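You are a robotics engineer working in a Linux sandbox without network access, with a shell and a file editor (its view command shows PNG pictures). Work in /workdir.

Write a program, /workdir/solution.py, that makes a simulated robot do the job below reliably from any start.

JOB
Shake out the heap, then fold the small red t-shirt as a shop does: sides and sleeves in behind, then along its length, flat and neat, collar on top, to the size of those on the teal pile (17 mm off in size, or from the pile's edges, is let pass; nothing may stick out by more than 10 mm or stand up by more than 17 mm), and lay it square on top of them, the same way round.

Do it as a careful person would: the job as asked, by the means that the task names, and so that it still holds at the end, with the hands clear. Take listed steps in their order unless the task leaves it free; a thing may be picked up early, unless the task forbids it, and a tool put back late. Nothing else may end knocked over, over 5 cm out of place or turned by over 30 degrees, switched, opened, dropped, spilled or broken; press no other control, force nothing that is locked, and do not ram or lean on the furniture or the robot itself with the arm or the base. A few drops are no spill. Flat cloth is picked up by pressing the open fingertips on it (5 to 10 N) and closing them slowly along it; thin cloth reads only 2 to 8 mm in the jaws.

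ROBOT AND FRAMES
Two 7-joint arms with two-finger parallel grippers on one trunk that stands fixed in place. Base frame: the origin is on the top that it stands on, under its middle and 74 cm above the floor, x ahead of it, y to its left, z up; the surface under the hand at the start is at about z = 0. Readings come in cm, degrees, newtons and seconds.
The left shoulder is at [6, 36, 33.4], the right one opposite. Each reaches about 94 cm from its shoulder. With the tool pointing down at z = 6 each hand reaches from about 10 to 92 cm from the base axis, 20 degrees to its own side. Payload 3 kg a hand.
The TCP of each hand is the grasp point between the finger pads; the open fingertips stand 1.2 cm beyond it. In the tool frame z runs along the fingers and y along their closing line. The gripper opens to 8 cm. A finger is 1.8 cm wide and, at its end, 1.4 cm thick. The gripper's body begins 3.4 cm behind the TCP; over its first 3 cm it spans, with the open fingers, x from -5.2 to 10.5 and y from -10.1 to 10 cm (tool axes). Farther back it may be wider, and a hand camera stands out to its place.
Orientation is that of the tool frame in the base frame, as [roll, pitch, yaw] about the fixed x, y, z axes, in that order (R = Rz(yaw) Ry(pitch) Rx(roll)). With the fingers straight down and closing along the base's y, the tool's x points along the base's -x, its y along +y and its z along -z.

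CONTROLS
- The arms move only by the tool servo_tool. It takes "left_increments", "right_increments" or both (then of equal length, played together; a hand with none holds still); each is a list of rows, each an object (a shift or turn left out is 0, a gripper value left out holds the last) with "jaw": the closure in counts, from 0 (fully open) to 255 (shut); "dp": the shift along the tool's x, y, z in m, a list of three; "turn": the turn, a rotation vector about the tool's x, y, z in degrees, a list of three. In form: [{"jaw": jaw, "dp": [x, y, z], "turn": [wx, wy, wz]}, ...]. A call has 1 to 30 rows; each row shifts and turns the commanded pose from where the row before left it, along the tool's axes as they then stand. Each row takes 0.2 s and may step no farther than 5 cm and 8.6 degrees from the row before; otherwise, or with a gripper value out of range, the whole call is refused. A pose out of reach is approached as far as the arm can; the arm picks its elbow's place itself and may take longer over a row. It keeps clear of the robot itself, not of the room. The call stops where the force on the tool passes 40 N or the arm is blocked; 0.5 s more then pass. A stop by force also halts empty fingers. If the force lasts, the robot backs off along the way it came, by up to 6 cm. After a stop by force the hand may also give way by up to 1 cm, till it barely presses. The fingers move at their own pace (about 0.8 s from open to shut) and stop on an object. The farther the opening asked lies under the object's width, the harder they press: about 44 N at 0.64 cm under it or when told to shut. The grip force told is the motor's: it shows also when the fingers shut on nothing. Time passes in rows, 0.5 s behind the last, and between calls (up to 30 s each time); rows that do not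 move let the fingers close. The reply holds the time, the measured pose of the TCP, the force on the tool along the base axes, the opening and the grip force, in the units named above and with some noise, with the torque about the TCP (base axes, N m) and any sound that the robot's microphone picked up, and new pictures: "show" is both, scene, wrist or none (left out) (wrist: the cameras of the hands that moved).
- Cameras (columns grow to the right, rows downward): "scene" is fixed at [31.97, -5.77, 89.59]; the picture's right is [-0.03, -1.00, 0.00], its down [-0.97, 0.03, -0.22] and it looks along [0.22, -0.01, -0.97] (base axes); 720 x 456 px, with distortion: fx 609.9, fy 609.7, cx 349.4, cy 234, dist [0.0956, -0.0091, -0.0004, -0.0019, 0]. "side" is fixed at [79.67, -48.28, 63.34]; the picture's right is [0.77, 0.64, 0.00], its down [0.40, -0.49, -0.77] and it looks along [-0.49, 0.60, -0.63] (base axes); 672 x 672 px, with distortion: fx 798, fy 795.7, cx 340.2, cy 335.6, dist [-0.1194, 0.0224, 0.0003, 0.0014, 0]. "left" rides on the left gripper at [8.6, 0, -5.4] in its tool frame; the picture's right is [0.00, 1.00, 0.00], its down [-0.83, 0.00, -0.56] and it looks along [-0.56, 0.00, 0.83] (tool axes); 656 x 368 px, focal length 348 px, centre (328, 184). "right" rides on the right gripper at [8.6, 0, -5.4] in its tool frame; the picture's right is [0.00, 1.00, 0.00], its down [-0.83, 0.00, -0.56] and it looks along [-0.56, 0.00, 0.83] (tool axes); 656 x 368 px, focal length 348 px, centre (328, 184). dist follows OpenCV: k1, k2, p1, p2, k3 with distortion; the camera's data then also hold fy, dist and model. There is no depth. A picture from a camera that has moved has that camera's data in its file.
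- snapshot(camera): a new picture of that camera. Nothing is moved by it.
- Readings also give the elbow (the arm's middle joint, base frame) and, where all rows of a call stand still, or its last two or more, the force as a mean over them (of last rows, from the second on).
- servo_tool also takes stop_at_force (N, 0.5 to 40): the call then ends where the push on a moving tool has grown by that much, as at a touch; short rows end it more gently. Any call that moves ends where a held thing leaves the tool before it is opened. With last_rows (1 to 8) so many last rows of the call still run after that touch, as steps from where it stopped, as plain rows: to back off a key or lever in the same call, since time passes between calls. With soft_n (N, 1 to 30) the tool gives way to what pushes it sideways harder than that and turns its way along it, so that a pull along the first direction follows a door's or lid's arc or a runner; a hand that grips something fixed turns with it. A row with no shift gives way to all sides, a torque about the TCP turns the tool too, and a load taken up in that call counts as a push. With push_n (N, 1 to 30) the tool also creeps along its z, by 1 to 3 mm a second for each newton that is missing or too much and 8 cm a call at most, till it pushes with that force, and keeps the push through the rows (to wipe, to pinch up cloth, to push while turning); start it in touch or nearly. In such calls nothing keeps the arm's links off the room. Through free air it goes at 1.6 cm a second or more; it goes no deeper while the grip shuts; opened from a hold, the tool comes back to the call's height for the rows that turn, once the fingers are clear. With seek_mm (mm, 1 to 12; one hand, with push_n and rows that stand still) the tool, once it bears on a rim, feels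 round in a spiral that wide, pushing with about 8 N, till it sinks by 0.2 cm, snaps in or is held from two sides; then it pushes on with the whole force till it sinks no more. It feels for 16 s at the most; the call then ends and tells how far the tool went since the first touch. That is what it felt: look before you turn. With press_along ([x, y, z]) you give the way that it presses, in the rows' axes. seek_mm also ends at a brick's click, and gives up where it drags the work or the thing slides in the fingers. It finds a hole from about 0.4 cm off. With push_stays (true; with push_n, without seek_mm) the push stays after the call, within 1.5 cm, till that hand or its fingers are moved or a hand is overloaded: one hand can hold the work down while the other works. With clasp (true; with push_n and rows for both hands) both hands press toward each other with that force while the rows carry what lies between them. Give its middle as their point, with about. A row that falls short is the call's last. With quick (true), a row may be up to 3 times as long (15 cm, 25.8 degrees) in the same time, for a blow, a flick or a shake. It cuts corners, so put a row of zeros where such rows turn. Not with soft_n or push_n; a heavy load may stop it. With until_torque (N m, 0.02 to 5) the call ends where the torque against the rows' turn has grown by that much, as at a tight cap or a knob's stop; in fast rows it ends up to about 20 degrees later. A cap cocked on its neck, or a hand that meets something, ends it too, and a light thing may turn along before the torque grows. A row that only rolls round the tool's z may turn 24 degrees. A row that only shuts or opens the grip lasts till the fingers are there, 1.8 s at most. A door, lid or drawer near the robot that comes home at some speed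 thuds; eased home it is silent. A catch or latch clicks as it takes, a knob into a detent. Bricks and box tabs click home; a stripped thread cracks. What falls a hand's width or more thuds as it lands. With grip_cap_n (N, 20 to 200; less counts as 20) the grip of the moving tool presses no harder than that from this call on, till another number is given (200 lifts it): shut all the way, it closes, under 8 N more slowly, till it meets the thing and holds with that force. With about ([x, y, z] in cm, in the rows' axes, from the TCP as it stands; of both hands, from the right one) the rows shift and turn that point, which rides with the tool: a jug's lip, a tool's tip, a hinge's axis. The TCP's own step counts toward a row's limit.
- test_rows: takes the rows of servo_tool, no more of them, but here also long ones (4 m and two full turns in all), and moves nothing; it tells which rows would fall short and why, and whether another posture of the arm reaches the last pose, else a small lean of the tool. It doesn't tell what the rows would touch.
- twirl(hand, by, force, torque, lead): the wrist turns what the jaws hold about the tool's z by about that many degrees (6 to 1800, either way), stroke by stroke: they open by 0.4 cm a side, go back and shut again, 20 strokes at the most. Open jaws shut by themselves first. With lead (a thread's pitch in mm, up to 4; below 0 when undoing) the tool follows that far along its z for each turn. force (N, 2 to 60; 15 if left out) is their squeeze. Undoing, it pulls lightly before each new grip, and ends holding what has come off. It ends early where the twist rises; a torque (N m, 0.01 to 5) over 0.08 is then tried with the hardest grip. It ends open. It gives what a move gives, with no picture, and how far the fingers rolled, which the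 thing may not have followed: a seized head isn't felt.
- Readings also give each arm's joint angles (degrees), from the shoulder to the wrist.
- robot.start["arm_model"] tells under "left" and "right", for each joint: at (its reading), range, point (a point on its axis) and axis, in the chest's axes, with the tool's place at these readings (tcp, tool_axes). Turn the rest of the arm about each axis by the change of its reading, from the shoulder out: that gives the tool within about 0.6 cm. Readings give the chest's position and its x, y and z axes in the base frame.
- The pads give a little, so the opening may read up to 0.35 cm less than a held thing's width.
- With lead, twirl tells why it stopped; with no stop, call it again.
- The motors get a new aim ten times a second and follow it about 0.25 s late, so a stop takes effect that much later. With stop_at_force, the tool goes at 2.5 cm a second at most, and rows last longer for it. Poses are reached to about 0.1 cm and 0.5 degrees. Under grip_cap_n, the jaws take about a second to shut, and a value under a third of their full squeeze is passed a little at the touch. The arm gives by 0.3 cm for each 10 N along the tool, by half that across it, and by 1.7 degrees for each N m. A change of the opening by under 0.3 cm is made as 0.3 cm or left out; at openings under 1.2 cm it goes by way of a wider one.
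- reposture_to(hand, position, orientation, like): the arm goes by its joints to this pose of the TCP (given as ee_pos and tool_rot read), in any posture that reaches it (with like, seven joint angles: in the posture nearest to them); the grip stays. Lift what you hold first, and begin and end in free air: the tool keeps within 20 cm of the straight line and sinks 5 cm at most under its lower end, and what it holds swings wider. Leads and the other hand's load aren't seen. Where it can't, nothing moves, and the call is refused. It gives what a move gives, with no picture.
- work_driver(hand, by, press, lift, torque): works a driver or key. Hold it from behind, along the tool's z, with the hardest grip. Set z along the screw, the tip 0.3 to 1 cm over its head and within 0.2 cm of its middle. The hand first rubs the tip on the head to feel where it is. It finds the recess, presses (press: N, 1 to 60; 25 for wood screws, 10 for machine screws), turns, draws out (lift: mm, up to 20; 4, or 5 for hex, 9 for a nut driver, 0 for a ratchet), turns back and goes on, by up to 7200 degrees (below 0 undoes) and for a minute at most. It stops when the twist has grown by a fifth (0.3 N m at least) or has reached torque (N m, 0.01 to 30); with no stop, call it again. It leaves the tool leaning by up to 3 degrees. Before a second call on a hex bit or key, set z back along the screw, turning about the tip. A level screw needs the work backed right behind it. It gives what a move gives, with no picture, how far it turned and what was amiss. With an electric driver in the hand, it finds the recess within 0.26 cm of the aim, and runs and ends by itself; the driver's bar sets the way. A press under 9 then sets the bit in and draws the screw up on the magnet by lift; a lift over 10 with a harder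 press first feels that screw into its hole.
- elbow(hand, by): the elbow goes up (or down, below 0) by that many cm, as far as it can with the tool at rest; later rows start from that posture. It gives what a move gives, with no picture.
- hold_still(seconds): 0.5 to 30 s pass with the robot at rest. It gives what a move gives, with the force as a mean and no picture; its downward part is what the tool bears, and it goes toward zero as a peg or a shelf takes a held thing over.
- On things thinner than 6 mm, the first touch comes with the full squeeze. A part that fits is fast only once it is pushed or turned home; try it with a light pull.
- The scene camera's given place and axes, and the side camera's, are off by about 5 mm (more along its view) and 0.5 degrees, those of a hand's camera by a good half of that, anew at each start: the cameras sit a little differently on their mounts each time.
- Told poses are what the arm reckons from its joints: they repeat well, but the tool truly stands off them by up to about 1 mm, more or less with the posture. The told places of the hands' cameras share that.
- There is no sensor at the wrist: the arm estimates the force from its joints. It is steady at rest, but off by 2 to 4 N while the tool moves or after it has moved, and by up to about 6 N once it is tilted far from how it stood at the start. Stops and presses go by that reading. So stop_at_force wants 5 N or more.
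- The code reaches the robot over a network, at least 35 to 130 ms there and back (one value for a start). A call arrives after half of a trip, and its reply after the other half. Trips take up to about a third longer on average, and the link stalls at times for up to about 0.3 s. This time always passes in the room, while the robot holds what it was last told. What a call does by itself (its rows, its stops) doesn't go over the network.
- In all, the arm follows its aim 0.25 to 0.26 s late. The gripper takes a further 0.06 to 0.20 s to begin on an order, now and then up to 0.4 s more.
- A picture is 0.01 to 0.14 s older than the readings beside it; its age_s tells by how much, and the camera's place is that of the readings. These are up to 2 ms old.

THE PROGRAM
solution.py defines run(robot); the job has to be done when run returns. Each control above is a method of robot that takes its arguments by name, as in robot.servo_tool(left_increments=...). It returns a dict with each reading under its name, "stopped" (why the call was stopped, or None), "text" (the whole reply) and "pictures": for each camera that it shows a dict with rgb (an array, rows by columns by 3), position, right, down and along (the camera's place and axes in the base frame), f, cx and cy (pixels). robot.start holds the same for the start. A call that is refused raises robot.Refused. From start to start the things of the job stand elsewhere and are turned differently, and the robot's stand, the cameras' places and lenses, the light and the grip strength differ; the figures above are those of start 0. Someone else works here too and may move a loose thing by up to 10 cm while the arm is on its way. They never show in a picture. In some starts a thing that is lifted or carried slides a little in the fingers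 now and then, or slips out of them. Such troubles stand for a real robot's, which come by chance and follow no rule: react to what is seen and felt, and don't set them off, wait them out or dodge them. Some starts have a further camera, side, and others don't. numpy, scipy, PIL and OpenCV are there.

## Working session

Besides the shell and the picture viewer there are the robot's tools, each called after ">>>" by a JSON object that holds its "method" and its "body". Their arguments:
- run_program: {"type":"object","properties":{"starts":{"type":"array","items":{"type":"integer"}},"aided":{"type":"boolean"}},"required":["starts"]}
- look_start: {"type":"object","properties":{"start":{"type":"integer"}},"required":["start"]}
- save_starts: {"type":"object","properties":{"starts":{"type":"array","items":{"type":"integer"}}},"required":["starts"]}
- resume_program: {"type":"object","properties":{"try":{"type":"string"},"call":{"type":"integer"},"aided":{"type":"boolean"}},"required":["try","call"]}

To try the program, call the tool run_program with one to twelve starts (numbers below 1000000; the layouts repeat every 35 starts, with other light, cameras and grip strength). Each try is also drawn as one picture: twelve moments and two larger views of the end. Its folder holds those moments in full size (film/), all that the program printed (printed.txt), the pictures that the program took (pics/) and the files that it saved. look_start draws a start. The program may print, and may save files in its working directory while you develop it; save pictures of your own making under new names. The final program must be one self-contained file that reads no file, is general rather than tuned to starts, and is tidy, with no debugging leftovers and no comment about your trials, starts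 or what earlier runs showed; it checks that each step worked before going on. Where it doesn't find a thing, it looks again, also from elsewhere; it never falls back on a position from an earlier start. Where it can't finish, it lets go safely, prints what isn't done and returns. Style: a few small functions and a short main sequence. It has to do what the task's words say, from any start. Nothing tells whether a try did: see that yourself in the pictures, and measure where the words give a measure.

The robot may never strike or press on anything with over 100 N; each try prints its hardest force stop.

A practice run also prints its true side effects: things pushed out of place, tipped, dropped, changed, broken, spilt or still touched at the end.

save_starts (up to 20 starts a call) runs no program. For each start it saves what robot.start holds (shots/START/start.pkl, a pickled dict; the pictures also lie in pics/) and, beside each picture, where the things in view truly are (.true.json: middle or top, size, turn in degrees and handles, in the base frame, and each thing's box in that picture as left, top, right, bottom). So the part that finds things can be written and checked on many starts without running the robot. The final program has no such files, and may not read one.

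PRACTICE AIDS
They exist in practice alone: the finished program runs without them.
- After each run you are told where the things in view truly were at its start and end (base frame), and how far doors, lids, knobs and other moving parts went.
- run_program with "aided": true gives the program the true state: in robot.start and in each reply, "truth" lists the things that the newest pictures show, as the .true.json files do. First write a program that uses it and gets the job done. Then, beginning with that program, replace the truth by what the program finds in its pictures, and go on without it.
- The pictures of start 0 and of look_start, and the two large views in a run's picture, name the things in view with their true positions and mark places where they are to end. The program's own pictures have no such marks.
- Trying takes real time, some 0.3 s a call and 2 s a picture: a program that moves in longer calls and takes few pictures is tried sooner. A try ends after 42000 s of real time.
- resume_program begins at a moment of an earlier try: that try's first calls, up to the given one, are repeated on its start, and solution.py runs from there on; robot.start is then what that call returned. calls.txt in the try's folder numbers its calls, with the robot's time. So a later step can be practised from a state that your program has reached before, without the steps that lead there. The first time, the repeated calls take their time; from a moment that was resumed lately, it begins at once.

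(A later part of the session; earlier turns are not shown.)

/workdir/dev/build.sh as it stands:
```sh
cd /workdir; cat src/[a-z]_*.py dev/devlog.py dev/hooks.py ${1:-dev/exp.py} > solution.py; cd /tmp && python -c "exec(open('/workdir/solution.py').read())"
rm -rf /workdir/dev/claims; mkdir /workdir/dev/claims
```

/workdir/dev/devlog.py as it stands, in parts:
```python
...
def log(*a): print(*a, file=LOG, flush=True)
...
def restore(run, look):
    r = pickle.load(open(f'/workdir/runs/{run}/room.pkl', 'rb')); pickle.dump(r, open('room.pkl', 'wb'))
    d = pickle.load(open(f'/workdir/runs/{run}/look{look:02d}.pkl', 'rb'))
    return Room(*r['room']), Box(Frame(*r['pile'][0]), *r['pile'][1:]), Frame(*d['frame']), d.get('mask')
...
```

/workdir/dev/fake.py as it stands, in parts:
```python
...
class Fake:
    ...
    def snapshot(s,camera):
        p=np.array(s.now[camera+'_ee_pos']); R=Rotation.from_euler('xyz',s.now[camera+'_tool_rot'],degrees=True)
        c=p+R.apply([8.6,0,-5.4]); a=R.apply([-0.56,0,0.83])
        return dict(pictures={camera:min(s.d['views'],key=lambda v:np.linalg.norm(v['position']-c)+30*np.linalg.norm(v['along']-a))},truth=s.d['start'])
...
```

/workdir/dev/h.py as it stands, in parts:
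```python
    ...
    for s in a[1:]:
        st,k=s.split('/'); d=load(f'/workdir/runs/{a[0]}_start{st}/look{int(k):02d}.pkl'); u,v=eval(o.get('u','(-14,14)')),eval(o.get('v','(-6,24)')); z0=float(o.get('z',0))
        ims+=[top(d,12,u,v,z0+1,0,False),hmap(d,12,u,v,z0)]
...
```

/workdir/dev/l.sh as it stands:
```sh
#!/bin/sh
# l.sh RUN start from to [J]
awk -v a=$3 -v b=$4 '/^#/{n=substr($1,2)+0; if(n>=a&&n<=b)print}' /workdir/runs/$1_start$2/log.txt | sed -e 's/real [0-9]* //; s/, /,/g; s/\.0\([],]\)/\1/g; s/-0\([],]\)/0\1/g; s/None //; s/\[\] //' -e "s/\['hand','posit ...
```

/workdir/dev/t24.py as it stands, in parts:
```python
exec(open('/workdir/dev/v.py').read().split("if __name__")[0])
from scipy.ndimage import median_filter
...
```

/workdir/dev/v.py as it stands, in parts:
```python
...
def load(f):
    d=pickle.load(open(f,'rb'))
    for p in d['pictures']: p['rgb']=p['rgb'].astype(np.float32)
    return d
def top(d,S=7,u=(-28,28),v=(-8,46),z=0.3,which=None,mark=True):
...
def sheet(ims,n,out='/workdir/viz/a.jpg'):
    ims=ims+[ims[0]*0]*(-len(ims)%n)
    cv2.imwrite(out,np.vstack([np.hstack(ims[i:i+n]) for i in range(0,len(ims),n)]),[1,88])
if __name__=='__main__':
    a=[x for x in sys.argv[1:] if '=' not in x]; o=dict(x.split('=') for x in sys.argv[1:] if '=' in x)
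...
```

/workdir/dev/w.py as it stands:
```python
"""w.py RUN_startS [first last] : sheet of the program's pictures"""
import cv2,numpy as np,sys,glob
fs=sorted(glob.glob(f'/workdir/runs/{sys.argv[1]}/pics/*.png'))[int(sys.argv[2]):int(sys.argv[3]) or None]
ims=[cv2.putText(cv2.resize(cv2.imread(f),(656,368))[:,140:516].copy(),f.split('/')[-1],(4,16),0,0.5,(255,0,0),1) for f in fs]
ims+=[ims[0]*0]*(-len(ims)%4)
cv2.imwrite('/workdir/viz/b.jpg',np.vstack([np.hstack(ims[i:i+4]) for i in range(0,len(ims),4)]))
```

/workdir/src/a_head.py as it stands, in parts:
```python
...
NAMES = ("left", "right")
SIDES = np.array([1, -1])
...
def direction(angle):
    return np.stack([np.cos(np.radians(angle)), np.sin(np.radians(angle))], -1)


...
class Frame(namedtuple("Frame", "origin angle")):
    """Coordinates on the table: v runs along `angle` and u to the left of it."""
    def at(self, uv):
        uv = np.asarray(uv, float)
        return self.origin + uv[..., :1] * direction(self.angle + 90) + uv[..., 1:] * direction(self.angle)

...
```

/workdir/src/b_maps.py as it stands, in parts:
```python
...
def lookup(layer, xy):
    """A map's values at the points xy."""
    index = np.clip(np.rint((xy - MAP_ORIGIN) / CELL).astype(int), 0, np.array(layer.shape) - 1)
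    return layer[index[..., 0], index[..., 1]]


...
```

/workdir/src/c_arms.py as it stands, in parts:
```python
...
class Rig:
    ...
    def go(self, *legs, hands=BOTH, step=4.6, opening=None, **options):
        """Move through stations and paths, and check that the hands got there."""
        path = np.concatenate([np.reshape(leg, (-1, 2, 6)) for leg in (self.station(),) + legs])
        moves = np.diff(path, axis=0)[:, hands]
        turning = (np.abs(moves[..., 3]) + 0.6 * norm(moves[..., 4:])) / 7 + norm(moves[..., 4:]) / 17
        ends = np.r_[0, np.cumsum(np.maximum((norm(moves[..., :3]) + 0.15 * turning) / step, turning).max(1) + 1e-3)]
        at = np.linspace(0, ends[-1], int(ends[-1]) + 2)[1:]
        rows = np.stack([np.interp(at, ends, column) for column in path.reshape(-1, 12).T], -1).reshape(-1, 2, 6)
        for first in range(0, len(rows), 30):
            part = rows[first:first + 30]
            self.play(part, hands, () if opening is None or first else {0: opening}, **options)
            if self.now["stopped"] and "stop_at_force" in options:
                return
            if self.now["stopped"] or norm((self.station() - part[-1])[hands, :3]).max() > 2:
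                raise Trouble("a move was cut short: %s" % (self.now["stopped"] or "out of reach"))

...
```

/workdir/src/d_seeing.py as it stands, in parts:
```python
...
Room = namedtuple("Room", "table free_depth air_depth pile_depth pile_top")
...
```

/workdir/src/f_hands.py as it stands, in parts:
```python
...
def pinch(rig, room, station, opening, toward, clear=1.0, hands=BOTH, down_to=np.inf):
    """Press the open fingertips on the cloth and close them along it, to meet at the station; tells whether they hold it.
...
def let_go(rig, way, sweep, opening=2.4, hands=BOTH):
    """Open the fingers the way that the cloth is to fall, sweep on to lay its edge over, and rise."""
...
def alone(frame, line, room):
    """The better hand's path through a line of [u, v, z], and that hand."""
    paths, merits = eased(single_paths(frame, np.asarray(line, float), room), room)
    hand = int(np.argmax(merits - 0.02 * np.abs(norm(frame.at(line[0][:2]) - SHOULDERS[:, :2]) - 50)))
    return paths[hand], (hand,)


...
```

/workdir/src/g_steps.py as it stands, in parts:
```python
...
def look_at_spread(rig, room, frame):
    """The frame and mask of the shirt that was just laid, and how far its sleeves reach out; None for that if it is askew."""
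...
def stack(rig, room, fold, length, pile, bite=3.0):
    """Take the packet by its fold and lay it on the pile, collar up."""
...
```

```bash
cd /workdir && cat > dev/n.py <<'E'
"""n.py RUN [starts] : compact notes"""
import sys,glob,re
for f in sorted(glob.glob(f'/workdir/runs/{sys.argv[1]}_start*/log.txt')):
    s=f.split('start')[1].split('/')[0]
    if sys.argv[2:] and s not in sys.argv[2:]: continue
    o=[]
    for l in open(f):
        if not l.startswith('NOTE'): continue
        w=l.split(); t=w[1]; x=[float(v) for v in re.findall(r'-?\d+\.?\d*',' '.join(w[3:]).split(' top')[0])]
        if t=='survey': o.append('S%.1f'%(x[0] if len(x)>1 else 9))
        elif t=='hem': o.append('H%s:%d>%d%s(%d,%d,%d)'%(w[2],x[2],x[3],'F' if 'None' in l else '>%d'%x[4],*x[-3:]))
        elif t=='flat': o.append('f%.1f/%.0f/%.0f'%tuple(x[:3]))
        elif t=='neck': o.append('UP' if x[0]>1.2 else 'dn')
        elif t=='side': o.append('side%s'%w[2])
        elif t=='length': o.append('LEN%s %.1fx%.1f'%(w[2],max(x[:7]),x[-1]))
        elif t=='pile': o.append('\n   PILE'+' '.join(w[2:])+'\n  ')
        elif t=='setback': o.append('!!%s %s\n  '%(w[2],' '.join(w[3:-1]).replace('a move was cut short: ','')[:36]))
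        elif t in('PARAMS','FACING'): o.append(' '.join(w[2:]))
    print(s,' '.join(o).strip())
E
python dev/n.py 029
```

```text
107 (0.4, 0.8) S2.9 S0.9 H54:1>0F(17,-2,-30) f0.7/24/24 dn side91 side105 LEN120 19.5x20.9 
   PILE154 [[20.53 23.8] [20 22.4] [-0.74 0.23 0.77 1.4] [0.22 0.35 0.32 1.05] 1.9] top 7.5
   !!154 a part of the shirt stands up
   S2.7 S1.8 H230:1>0F(17,-2,-30) f10.1/16/19 S0.8 H260:1>0F(17,-2,-30) f0.3/23/24 UP S0.6 H295:0>1F(47,-30,120) f0.3/19/24 dn f0.4/20/24 side341 side355 LEN370 18.4x21.5 !!383 out of reach
109 (0.4, 0.8) S3.1 !!37 out of reach
   S2.9 !!78 the cloth slipped out of the fingers
110 (0.4, 0.8) S2.6 S0.8 H54:1>0F(25,0,-40) f0.5/20/20 dn f0.3/22/21 f0.3/22/21 !!102 stopped in row 4 (left hand): the fo
   S0.5 H132:0>1>1(52,2,-120) f0.9/21/18 UP f0.3/21/19 f0.3/21/23 S0.5 H191:1>0F(20,-5,-30) f0.3/21/20 dn f0.3/22/25 f0.3/22/25 side250 !!253 out of reach
111 (0.2, 0.5) S2.4 S1.0 H54:1>0F(20,-5,-30) f0.5/22/24 dn f0.5/22/24 side99 !!102 out of reach
   S1.4 H132:0>1>1(52,2,-110) f6.8/18/17 S1.2 H163:1>0F(20,-5,-30) f4.2/16/18 S1.3 H193:0>1>1(52,2,-110) f4.2/14/20 S1.2 H223:1>0F(20,-5,-30) f1.9/17/17 S1.3 H253:0>1>1(52,2,-110) f1.6/18/18 S1.2 H283:1>0F(20,-5,-30) f0.9/17/18 dn f1.1/17/19 f0.8/17/20 !!333 the shirt does not come to lie flat
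112 (0.2, 0.5) S2.9 S0.9 H55:1>0F(17,-2,-30) f0.7/24/23 dn side92 side106 LEN122 19.2x20.8 
   PILE156 [[21 23.09] [20.15 21.95] [-1.05 0.36 1.05 0.95] [0.35 0.34 0.5 0.79] 0.6] top 7.5
   !!156 the shirt is not of the pile's size
   S2.5 S1.9 H231:1>0F(17,-2,-30) f3.8/16/18 S1.6 H261:1>0F(17,-2,-30) f7.8/21/20 S1.4 H291:0>1F(47,-30,120) f5.8/22/20 S1.5 H322:0>1>1(47,10,-110) !!332 the arms find no way to the next pla
114 (0.2, 0.5) S2.9 S0.8 H54:1>0F(17,-2,-30) f0.7/24/21 dn f0.7/24/25 side100 !!103 out of reach
   S1.2 H133:0>1F(45,12,-110) f3.9/15/18 S1.3 H164:1>0F(17,-2,-30) f2.1/22/16 S1.1 H194:0>1F(45,12,-110) f3.6/19/20 S1.3 H224:1>0F(17,-2,-30) f0.8/22/20 dn f0.9/23/20 f0.9/23/20 side285 side299 LEN314 18.3x21.9 
   PILE348 [[20.02 25.63] [19.3 24.05] [-0.54 -0.69 0.43 2.27] [0.36 0.12 0.36 1.47] 1.5] top 8.3
   !!348 the shirt is not square on the pile
117 (0.4, 0.8) S2.9 S2.8 S2.7 S2.7 S0.9 H114:1>0F(20,2,-10) f0.4/22/20 dn f0.3/23/21 side165 side179 LEN194 18.3x21.1 !!229 the red shirt is not in view
   S2.5 S1.9 H285:1>0F(20,2,-10) f3.2/13/18 S2.1 S1.9 H340:1>0F(20,2,-10) f2.7/17/14 S1.5 H370:1>0F(20,2,-10) f10.4/15/25 S0.6 H400:0>1F(50,-27,120) f0.3/20/25 UP f0.3/21/25 f0.3/21/25 !!442 the shirt does not come to lie flat
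120 (0.4, 0.8) S3.0 S1.0 H55:1>0F(17,-2,-30) f0.8/24/20 dn f0.7/24/21 f0.5/25/25 side112 side126 !!133 out of reach
   S1.9 H163:0>1F(47,-30,120) f15.3/13/-0 S1.7 H194:1>0F(17,-2,-30) f12.9/19/12 S2.0 H224:0>1F(47,-30,120) f9.6/13/18 S1.9 H255:1>0F(17,-2,-30) f3.4/18/16 S1.8 H285:0>1F(47,-30,120) f4.7/15/20 S1.5 H316:1>0F(17,-2,-30) f3.7/17/18 !!334 the shirt does not come to lie flat
121 (0.2, 0.5) !!12 the arms have no room for the next m
   S3.2 S0.8 H66:1>0F(30,-22,10) f1.1/20/20 dn f0.5/20/21 f0.6/20/20 side131 !!131 a side is not folded in straight
130 (0.2, 0.5) S2.9 S0.8 H54:1>0F(15,-5,-10) f0.7/23/20 dn f0.7/23/21 f0.7/23/22 side109 !!112 out of reach
   S1.3 H142:0>1F(47,10,-120) !!154 the arms find no way to the next pla
134 (0.2, 0.5) S2.9 S1.7 H54:0>1F(50,-22,110) f1.1/21/23 UP f0.5/20/24 S0.7 H98:0>1F(50,-22,110) f1.9/17/20 S0.5 H131:1>0>0(30,-25,70) f0.5/20/19 UP f0.6/25/20 S0.8 H181:0>1F(50,-22,110) f0.6/18/21 dn f0.5/20/22 f0.5/24/22 side243 side257 LEN272 18.7x21.9 !!285 out of reach
   S3.0 S1.7 H341:0>1F(47,-22,110) f9.3/14/6 S1.7 H371:1>0F(20,2,-10) f10.8/7/15 S1.6 H401:0>1F(47,-22,110) f8.2/17/11 S1.9 H432:1>0F(20,2,-10) f7.2/14/26 S1.1 H462:0>1F(47,-22,110) !!464 stopped (right hand): the force on t
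136 (0.4, 0.8) S2.8 S0.8 H54:1>0F(17,-5,0) f0.5/23/22 dn f0.4/23/25 side99 side113 LEN128 18.9x21.2 
   PILE162 [[20.11 23.58] [19.4 22.35] [-0.56 0.51 0.42 1.61] [0.61 0.09 0.11 1.14] 0.6] top 7.5
```

```bash
cd /workdir && python dev/v.py 029 120 111 114 tags=survey,side S=4 n=7 'v=(-9,47)'; for x in "107 381 383" "109 34 37" "110 251 253" "111 100 102" "114 101 103" "120 131 133" "130 110 112" "134 283 285"; do set -- $x; echo "== $1"; sh dev/l.sh 029 $1 $2 $3 J | sed 's/F\[[^]]*\]//g' | tail -2; done
```

```text
== 107
#383 clk 835.8 l [25.3,-4.9,15.8,30.9,30.9,-15.5]  g0.52 r [35.5,1.4,16.7,210.9,0.2,-0.3]  g0.49 20 servo J [164,29,-81,160,29,-4,90] [42,2,9,141,-1,36,-158] E [-8,24,61] [12,-29,65]
== 109
#36 clk 83.5 l [45.6,1.4,2,38.1,11.3,9]  g0.48 r [59.4,12.4,1.5,218.1,4,3.3]  g0.31 1 servo J [99,47,-48,128,46,26,56] [40,52,3,87,-4,36,-173] E [8,9,51] [29,-16,46]
#37 clk 84.3 l [45.4,1.2,4,38.4,14,8.2]  g0.48 r [58.9,11.8,6,218.1,3.1,2.4]  g0.31 9 servo J [103,45,-51,131,45,24,58] [39,46,4,90,-5,40,-173] E [7,9,52] [28,-18,49]
== 110
#252 clk 561.8 l [17,-15,16,-28.9,0,-0.1]  g2.46 r [39.2,-36.6,16,151.1,-4.2,2.5]  g2.39 repos J [91,10,-13,133,4,38,46] [32,-22,-38,164,-18,39,-140] E [8,23,63] [4,-43,65]
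#253 clk 563.2 l [14.7,-17.3,8,-28.9,-0.1,0]  g3.36 r [35.9,-39.8,5,151.2,-4.2,2.7]  g3.38 4 servo J [93,22,-11,129,9,29,45] [44,5,-45,168,27,14,-179] E [7,16,59] [16,-34,64]
== 111
#101 clk 215.6 l [18.1,-17.7,16,-31.2,-0.1,0]  g2.43 r [40.5,-40,15.9,149.1,-4.7,2.5]  g2.39 repos J [89,14,-12,127,5,40,43] [24,-18,-34,161,-12,39,-148] E [8,21,62] [5,-41,66]
#102 clk 216.6 l [15.2,-17.7,9.2,-31.2,-0.1,0]  g3.46 r [37.5,-40,8.6,149,-4,2.7]  g3.38 4 servo J [90,21,-9,128,7,31,44] [28,-6,-38,168,-4,21,-155] E [7,17,60] [11,-39,66]
== 114
#102 clk 240.8 l [15.4,-15.9,16,-28.7,-8.6,4.6]  g2.39 r [38,-37.8,16,151.2,-12.2,6.8]  g2.38 repos J [78,13,0,126,10,48,42] [-20,-16,15,160,13,49,-166] E [9,21,62] [6,-34,66]
#103 clk 242.4 l [10.8,-15.8,5,-28.7,-8.8,4.8]  g3.38 r [32.8,-37.8,0.9,151.2,-12.2,6.8]  g3.37 4 servo J [80,26,4,128,12,33,44] [-18,12,13,167,12,14,-168] E [9,15,58] [20,-39,63]
== 120
#132 clk 308.1 l [22.1,2.7,1.4,-120.2,-5.1,-8.8]  g0.29 r [14.8,-9.2,1.4,60,-6.8,-11.9]  g0.22 1 servo J [154,-56,-118,152,-95,38,-1] [35,14,29,165,-19,18,23] E [35,42,48] [16,-24,62]
#133 clk 313.3 l [45.5,-11,12.2,-120.4,-0.8,-1.5]  g0.29 r [39.5,-23.9,11.6,59.1,-0.2,0]  g0.22 30 servo J [164,-87,-91,108,-86,86,-29] [5,-7,16,164,5,23,-43] E [39,37,35] [10,-33,66]
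== 130
#111 clk 252.7 l [17.9,-19.2,16,-9.1,0.1,0]  g2.37 r [46.7,-30.7,16,170.8,0,-0.2]  g2.37 repos J [75,16,3,124,-1,41,70] [15,-7,-8,154,-2,33,-162] E [10,20,62] [11,-36,66]
#112 clk 253.7 l [15.5,-19.1,10.5,-9.1,0,0]  g3.36 r [43.7,-30.7,8.7,170.8,0,0.3]  g3.36 4 servo J [79,21,2,125,-1,33,72] [15,2,-7,160,2,18,-164] E [10,17,60] [16,-34,65]
== 134
#285 clk 633.6 l [31,5.5,14.7,23.3,30.7,13.6]  g0.81 r [41.6,10.6,16.4,203.4,-0.2,0.1]  g0.75 16 servo J [164,36,-92,160,6,24,88] [52,18,1,119,0,43,-151] E [-9,23,59] [17,-22,61]
```

View /workdir/viz/a.jpg

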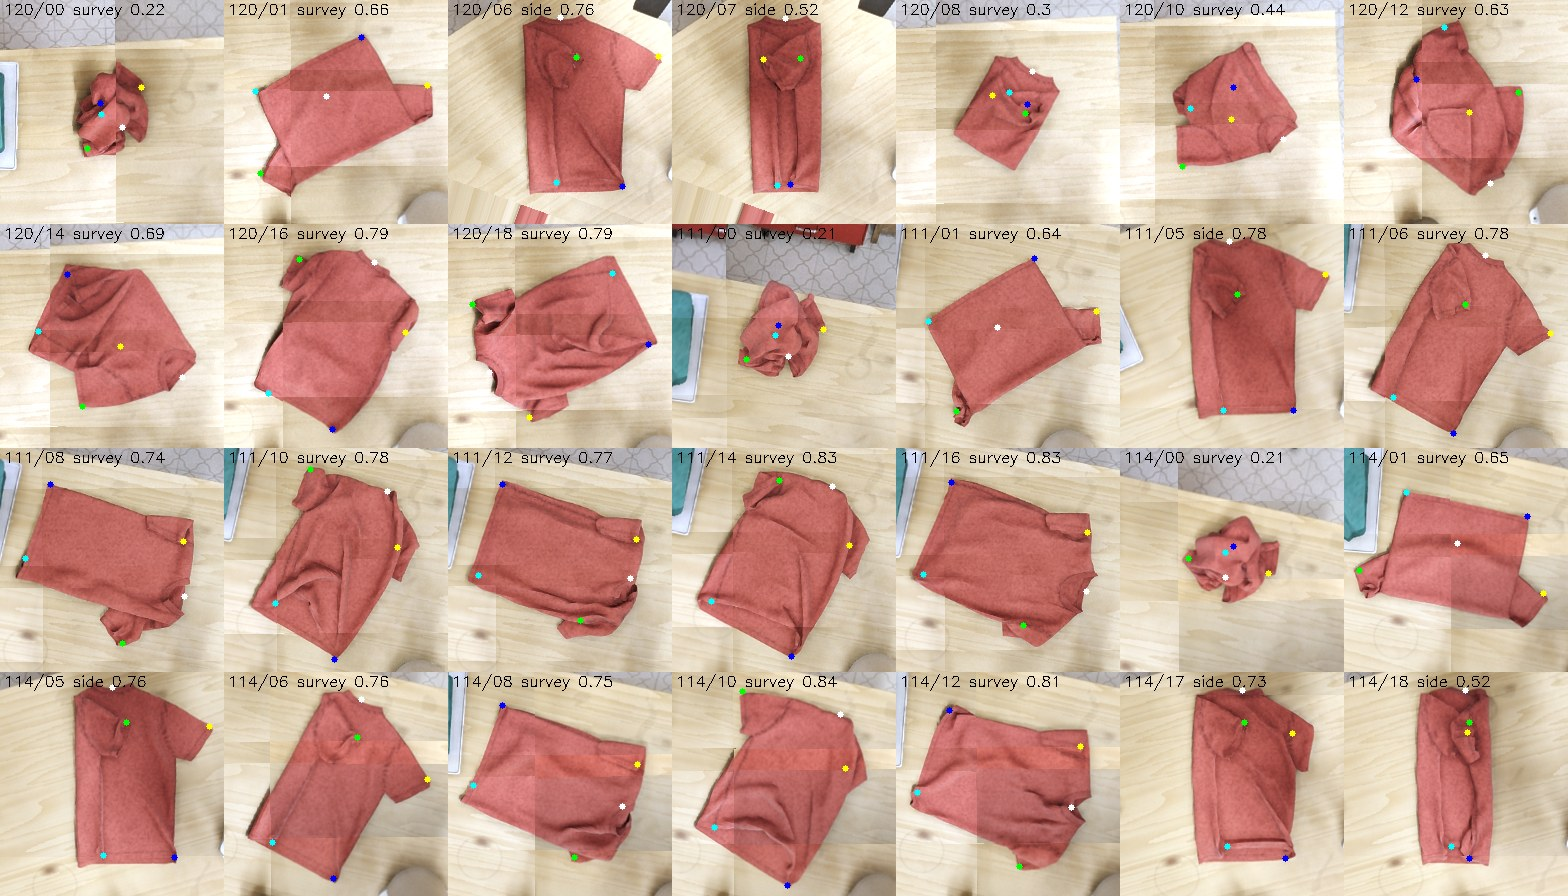

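```bash
cd /workdir && for x in "110 100 102" "120 127 130" "107 377 382" "109 31 33" "130 150 154" ; do set -- $x; echo "== $1"; sh dev/l.sh 029 $1 $2 $3 J | sed 's/F\[[^]]*\]//g; s/clk [0-9.]* //'; done; grep REFUSED runs/029_start130/log.txt runs/029_start112/log.txt | cut -d: -f2- | head -8; grep -c REFUSED runs/029*/log.txt | tr '\n' ' ' | sed 's/runs.029_start//g; s/.log.txt//g'; sh dev/l.sh 029 117 205 229 | sed 's/F\[[^]]*\]//g; s/clk [0-9.]* //' | tail -13
```

```text
== 110
#100 l [57.2,7.4,16,-203.8,-0.1,0.3]  g0.0 r [34.9,-5.3,51.6,-30.8,-6.8,4.3]  g0.0 repos J [23,19,6,119,-3,43,-172] [56,-23,-10,113,4,91,77] E [22,28,61] [4,-41,66]
#101 l [57.3,7.4,16,-203.7,-0.1,0.2]  g0.0 r [27,14.5,16,-24,0,-0.2]  g0.0 repos J [23,19,6,119,-3,43,-172] [69,13,-2,127,1,40,91] E [22,28,61] [12,-22,62]
#102 l [61,7.6,4.5,-203.7,-0.6,-0.2]  g3.4 r [32.7,14.3,4.3,-23.5,-0.3,-0.1]  g3.4 stopped in row 4 (left hand): the force on the tool passed i 4 servo J [23,36,4,111,-4,34,-174] [66,31,-4,122,5,28,82] E [29,26,54] [16,-15,56]
== 120
#127 l [26.1,10.7,16,-120.5,-9.8,0.2]  g2.48 r [48,-36,32,45.2,0.1,0.1]  g2.45 repos J [15,-22,38,163,30,46,-94] [0,-22,0,142,0,60,-45] E [-1,33,65] [2,-36,66]
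#128 l [26.1,10.7,16,-120.6,-9.9,0.3]  g2.48 r [14.8,-8.1,16,59.3,-7,-12]  g2.45 repos J [15,-22,38,163,29,45,-94] [36,-24,39,164,22,52,-5] E [-1,33,65] [-3,-36,65]
#129 l [20.5,3.8,1,-120.1,-5.2,-8.6]  g3.56 r [13.3,-8.2,1,59.9,-6.8,-12.2]  g3.56 4 servo J [164,-44,-125,153,-94,25,4] [38,16,28,163,-20,18,27] E [32,37,53] [16,-23,62]
#130 l [20.6,3.7,0.6,-120.3,-5.1,-8.7]  g3.56 r [13.3,-8.2,0.6,59.9,-6.5,-12.1]  g3.56 ['push_n'] 7 servo J [164,-45,-126,153,-95,25,5] [40,17,26,163,-22,17,28] E [32,37,52] [16,-23,62]
== 107
#377 l [31.1,-15.3,2.1,30.8,12.1,7.3]  g4.5 r [42.1,-8.6,2.2,210.8,-12.2,-7.3]  g4.46 4 servo J [80,35,-14,119,-12,30,110] [34,25,3,134,0,35,-175] E [12,12,55] [23,-24,59]
#378 l [31.4,-15.2,1,30.8,11.8,7.3]  g4.5 r [41.8,-8.8,0.9,210.8,-12.1,-6.7]  g4.46 ['push_n'] 10 servo J [80,37,-14,118,-12,28,110] [33,27,3,135,1,32,-175] E [12,11,54] [24,-24,58]
#379 l [31.4,-15.1,1.1,30.7,11.7,7.4]  g3.82 r [41.8,-8.7,1,210.9,-12.1,-6.4]  g3.78 stopped in row 2 (left hand): the arm was blocked (arm near  10 servo J [80,37,-13,118,-12,29,110] [33,26,4,135,1,32,-175] E [12,11,54] [24,-24,58]
#380 l [31.4,-15.1,1.9,30.7,11.7,7.4]  g0.57 r [41.8,-8.8,1.8,210.9,-12.1,-6.4]  g0.51 1 servo J [81,36,-15,119,-10,29,109] [33,25,4,135,1,33,-175] E [12,12,54] [23,-24,58]
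== 109
#31 l [41.9,-6.3,17.9,38.1,26.8,21]  g8.01 r [42,-20,47,0,-45.2,0.1]  g8.01 repos J [90,18,-33,122,-32,51,119] [23,0,-7,97,14,126,20] E [10,19,61] [14,-34,65]
#32 l [41.9,-6.3,17.9,38.1,26.6,21]  g8.01 r [62.2,9.6,18,218.4,11.5,9.1]  g8.01 repos J [90,18,-33,122,-31,51,119] [30,33,10,98,-9,35,-174] E [10,19,61] [26,-23,56]
#33 l [45,1.1,3.1,38.2,11.6,9.2]  g3.55 r [59.2,12.2,3,218.1,4,3.2]  g3.54 4 servo J [93,39,-43,131,29,22,68] [38,50,4,89,-6,36,-172] E [10,11,54] [29,-17,47]
== 130
#151 l [46.9,22,44,-90.1,0,0.3]  g3.36 r [11.9,-16.3,15.9,81.4,-4.9,-31.6]  g3.36 repos J [19,-23,0,125,0,78,-71] [100,-24,-27,167,-13,68,6] E [1,38,66] [11,-42,65]
#152 l [47,22,44,-90,0,0.1]  g3.36 r [47.4,-43.3,32,45.1,0.1,0.1]  g3.36 repos J [19,-23,0,125,0,78,-71] [-9,-22,-1,142,0,60,-55] E [1,38,66] [2,-36,66]
#153 l [16,10.7,15.9,-98.4,-16.8,14.2]  g3.36 r [47.4,-43.3,32,45.1,0.2,0.1]  g3.36 repos J [35,-22,31,163,22,59,-52] [-9,-22,-1,142,0,60,-55] E [-1,35,65] [2,-36,66]
REFUSED 144 reposture_to right [ 12.  -15.7  16.9] it found no way there; nothing moved
REFUSED 145 reposture_to right [ 12.  -15.7  16.9] it found no way there; nothing moved
REFUSED 147 reposture_to right [ 12.  -15.7  16.9] it found no way there; nothing moved
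REFUSED 150 reposture_to left [16.3 10.4 17.1] it found no way there; nothing moved
REFUSED 154 reposture_to right [ 12.  -15.7  16.9] it found no way there; nothing moved
REFUSED 108 reposture_to left [22.7 13.1 17.1] it found no way there; nothing moved
REFUSED 324 reposture_to right [ 58.1 -19.8  17.2] it found no way there; nothing moved
REFUSED 325 reposture_to right [ 58.1 -19.8  17.2] it found no way there; nothing moved
107:1 109:0 110:0 111:0 112:6 114:0 117:0 120:1 121:0 130:5 134:1 136:0 #215 l [56.4,47.5,7.4,-71.6,3,-9.6]  g1.05 r [59.5,35.9,7.5,108.8,24.8,19.6]  g0.97 9 servo
#216 l [55.2,43.6,17.9,-71.6,3,-9.6]  g1.05 r [58.4,32,18,108.8,24.9,19.6]  g0.97 3 servo
#217 l [55.3,43.6,17.9,-71.6,3,-9.6]  g1.01 r [48,-36,32,44.8,0.1,0.1]  g0.94 repos
#218 l [46.4,29.5,24.2,-71.4,0,0.1]  g1.01 r [48,-36,32,44.9,0.1,0.1]  g0.94 repos
#219 l [46.5,29.6,9.2,-71.4,-0.2,0]  g2.02 r [48,-36,32,44.9,0.1,0.1]  g0.94 4 servo
#220 l [60.4,38.4,9.2,-71.8,0.3,-0.1]  g2.02 r [48,-36,32,44.9,0.1,0.1]  g0.94 30 servo
#221 l [42.7,40.9,9.2,-71.4,0.2,0.1]  g2.02 r [48,-36,32,44.9,0.1,0.1]  g0.94 30 servo
#222 l [52.8,48.5,9.2,-71.4,-0.2,-0.2]  g2.02 r [48,-36,32,44.9,0.1,0.1]  g0.94 30 servo
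#223 l [41.4,44.8,9.2,-71.4,-0.1,0]  g2.02 r [48,-36,32,44.9,0.1,0.1]  g0.94 15 servo
#224 l [42.5,40.9,18,-71.4,-0.1,0.1]  g2.02 r [49.1,-39.9,32,44.9,0,0.1]  g0.94 3 servo
#225 l [42.5,40.9,17.9,-71.4,-0.2,-0.1]  g2.02 r [48,-36.1,32,44.9,0.1,-0.1]  g0.94 repos
#226 l [45.5,37.7,37.6,18.5,-7.7,-2.7]  g2.02 r [48,-36.1,32,44.9,0.1,0.1]  g0.94 repos
#228 l [55.7,41.1,37.6,-161.4,7.8,2.6]  g2.02 r [48,-36.1,32,44.9,0.1,0.1]  g0.94 repos
```

View /workdir/runs/029_start121/film.png

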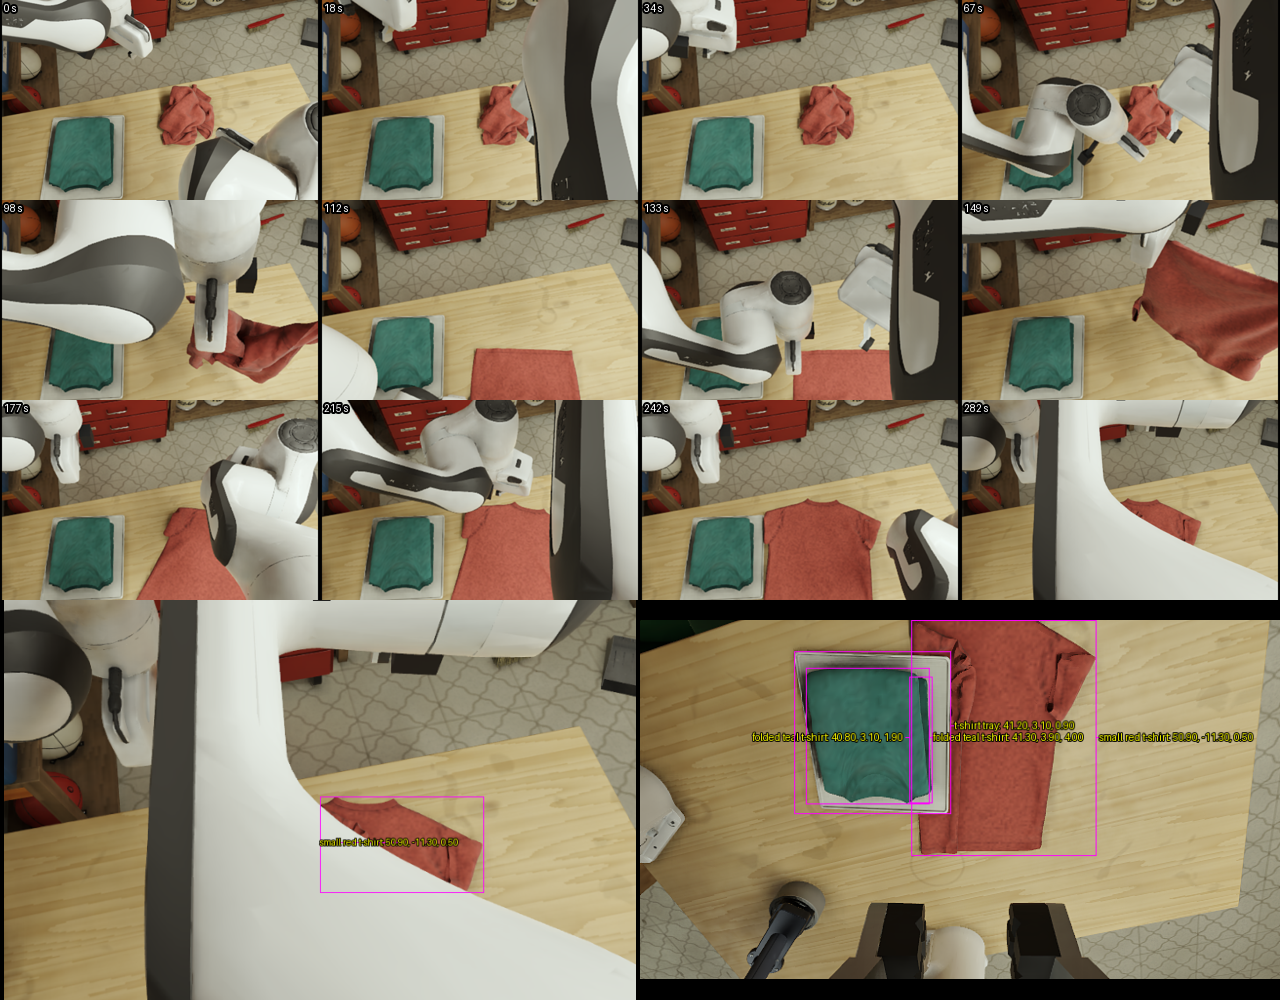

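```bash
cd /workdir && cat > dev/m.py <<'E'
"""m.py RUN start/look ... : top views in base frame"""
exec(open('/workdir/dev/v.py').read().split("if __name__")[0])
a=[x for x in sys.argv[1:] if '=' not in x]; o=dict(x.split('=') for x in sys.argv[1:] if '=' in x); ims=[]
for s in a[1:]:
    st,ks=s.split('/')
    for k in ks.split(','):
        d=load(f'/workdir/runs/{a[0]}_start{st}/look{int(k):02d}.pkl'); fr=d.get('frame'); d['frame']=(np.zeros(2),0); S=float(o.get('S',4)); u=eval(o.get('u','(-50,35)')); v=eval(o.get('v','(0,80)'))
        im=top(d,S,u,v,float(o.get('z',0.3)),int(o['w']) if 'w' in o else None); r=Room(*pickle.load(open(f'/workdir/runs/{a[0]}_start{st}/room.pkl','rb'))['room'])
        xy=np.stack(np.meshgrid(np.arange(u[1],u[0],-1/S),np.arange(v[1],v[0],-1/S))[::-1],-1); im[np.abs(lookup(r.free_depth,xy))<0.15]=(255,0,0)
        cv2.putText(im,f"{st}/{k} {d['tag']} "+('%.0f,%.0f,%.0f'%(*fr[0],fr[1]) if fr else ''),(3,14),0,0.5,(0,0,0),1); ims.append(im)
sheet(ims,int(o.get('n',4)))
E
python dev/m.py 029 121/1,2,4,5 110/1,2,4,5; python dev/w.py 029_start117 0 1; ls runs/029_start117/pics | grep png | awk -F_ '$1>=226 && $1<=230'
```

```text
227_right.png
230_right.png
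```

View /workdir/viz/a.jpg

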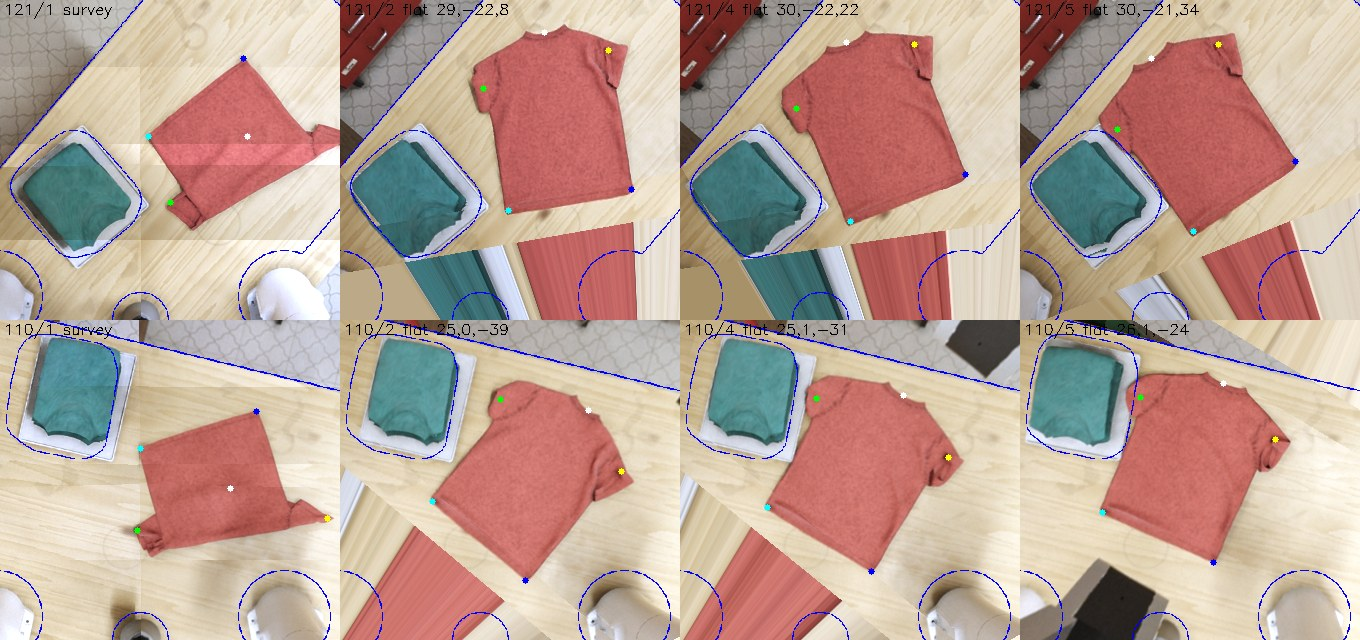

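```bash
cd /workdir && grep "LOOK" runs/029_start110/log.txt | cut -c1-30 | head -5; cat > dev/e30.py <<'E'
def lift_sleeve(rig, room, frame, side, grip=(12.5, 32), up=9, tilt=30, across=90, out=2):
    way = direction(frame.angle + 90 * side)
    line = np.array([(0, 0, 0), (0, 0, up), (0, out, up), (0, out, 0.6 * up), (0, 0, 1.5), (0, 0, 0.8)], float)
    f = Frame(frame.at(np.multiply(grip, (side, 1))), frame.angle + 90 * side)
    if not across: f, line = Frame(f.origin, f.angle + 90), np.c_[-line[:, 1], line[:, 0], line[:, 2]]
    path, hands = alone(f, line, room)
    path[:, hands[0], 4:] += np.array([0, -0.5, 1, 1, 0.7, 0])[:, None] * tilt * way
    if pinch(rig, room, path[0], 3, np.zeros(2), 2, hands):
        rig.go(path[1:2], hands=hands, step=2); rig.robot.snapshot(camera=NAMES[hands[0]]); rig.robot.snapshot(camera='scene')
        rig.go(path[2:3], hands=hands, step=2); rig.robot.snapshot(camera=NAMES[hands[0]]); rig.robot.snapshot(camera='scene')
        rig.go(path[3:], hands=hands, step=1.5)
        let_go(rig, np.zeros(2), 0, 3.5, hands)
def experiment(rig):
    global RIG
    RIG = rig
    room, pile, frame, mask = restore('029_start110', 2)
    for side in SIDES:
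        for kw in (dict(), dict(across=0, up=11, out=4)):
            lift_sleeve(rig, room, frame, side, **kw)
            frame, mask, spans = look_at_spread(rig, room, frame); print(side, kw, spans, frame)
            if spans is not None and spans[int(side < 0)] > 22.5: break
E
sh dev/build.sh dev/e30.py
```

```text
LOOK 0 survey call 29 {'name':
LOOK 1 survey call 54 {'name':
LOOK 2 flat call 72 {'name': '
LOOK 3 neck call 76 {'name': '
LOOK 4 flat call 90 {'name': '
```

>>> {"method": "resume_program", "body": {"try": "029_start110", "call": 72, "aided": true}}

```text
start 110: the program ran to its end; ended at 292 s after 62 calls; force stops 0; side effects: none; picture: runs/030_start110/film.png
truly, at the start (base frame, cm): small red t-shirt middle [55.0, -20.3, 3.1], its own corners (two of the hem, then the upper outer ends) [[58.1, -18.9, 0.8], [55.5, -18.5, 0.1], [48.5, -12.3, 0.1], [58.6, -30.1, 0.2]], the middle of its top edge [50.8, -22.4, 0.2], 21% lying open; folded teal t-shirt middle [60.7, 16.0, 3.6], turned 78.0 degrees; folded teal t-shirt middle [59.6, 15.8, 1.5], turned 76.0 degrees; t-shirt tray middle [60.1, 15.7, 0.5], turned 77.0 degrees
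truly, at the end (base frame, cm): small red t-shirt middle [48.8, -10.9, 0.7], its own corners (two of the hem, then the upper outer ends) [[22.6, -11.1, 1.5], [42.3, 12.0, 1.2], [66.2, -3.1, 1.0], [50.3, -29.9, 1.8]], the middle of its top edge [63.9, -18.2, 0.2], 76% lying open
1 {} None Frame(origin=array([25.56,  1.99]), angle=np.float64(-36.11159267638357))
1 {'across': 0, 'up': 11, 'out': 4} None Frame(origin=array([27.42,  3.07]), angle=np.float64(-32.844959399183))
-1 {} None Frame(origin=array([27.78,  3.65]), angle=np.float64(-34.98292212066062))
-1 {'across': 0, 'up': 11, 'out': 4} None Frame(origin=array([28.08,  3.85]), angle=np.float64(-35.88385712335535))
```

```bash
cd /workdir && python dev/v.py 030 110 S=6 n=4; python dev/w.py 030_start110 0 12; python - <<'E'
import cv2,numpy as np
a=cv2.imread('/workdir/viz/a.jpg'); b=cv2.imread('/workdir/viz/b.jpg'); b=cv2.resize(b,(a.shape[1],int(b.shape[0]*a.shape[1]/b.shape[1]))); cv2.imwrite('/workdir/viz/a.jpg',np.vstack([a,b]))
E
```

```text
(no output)
```

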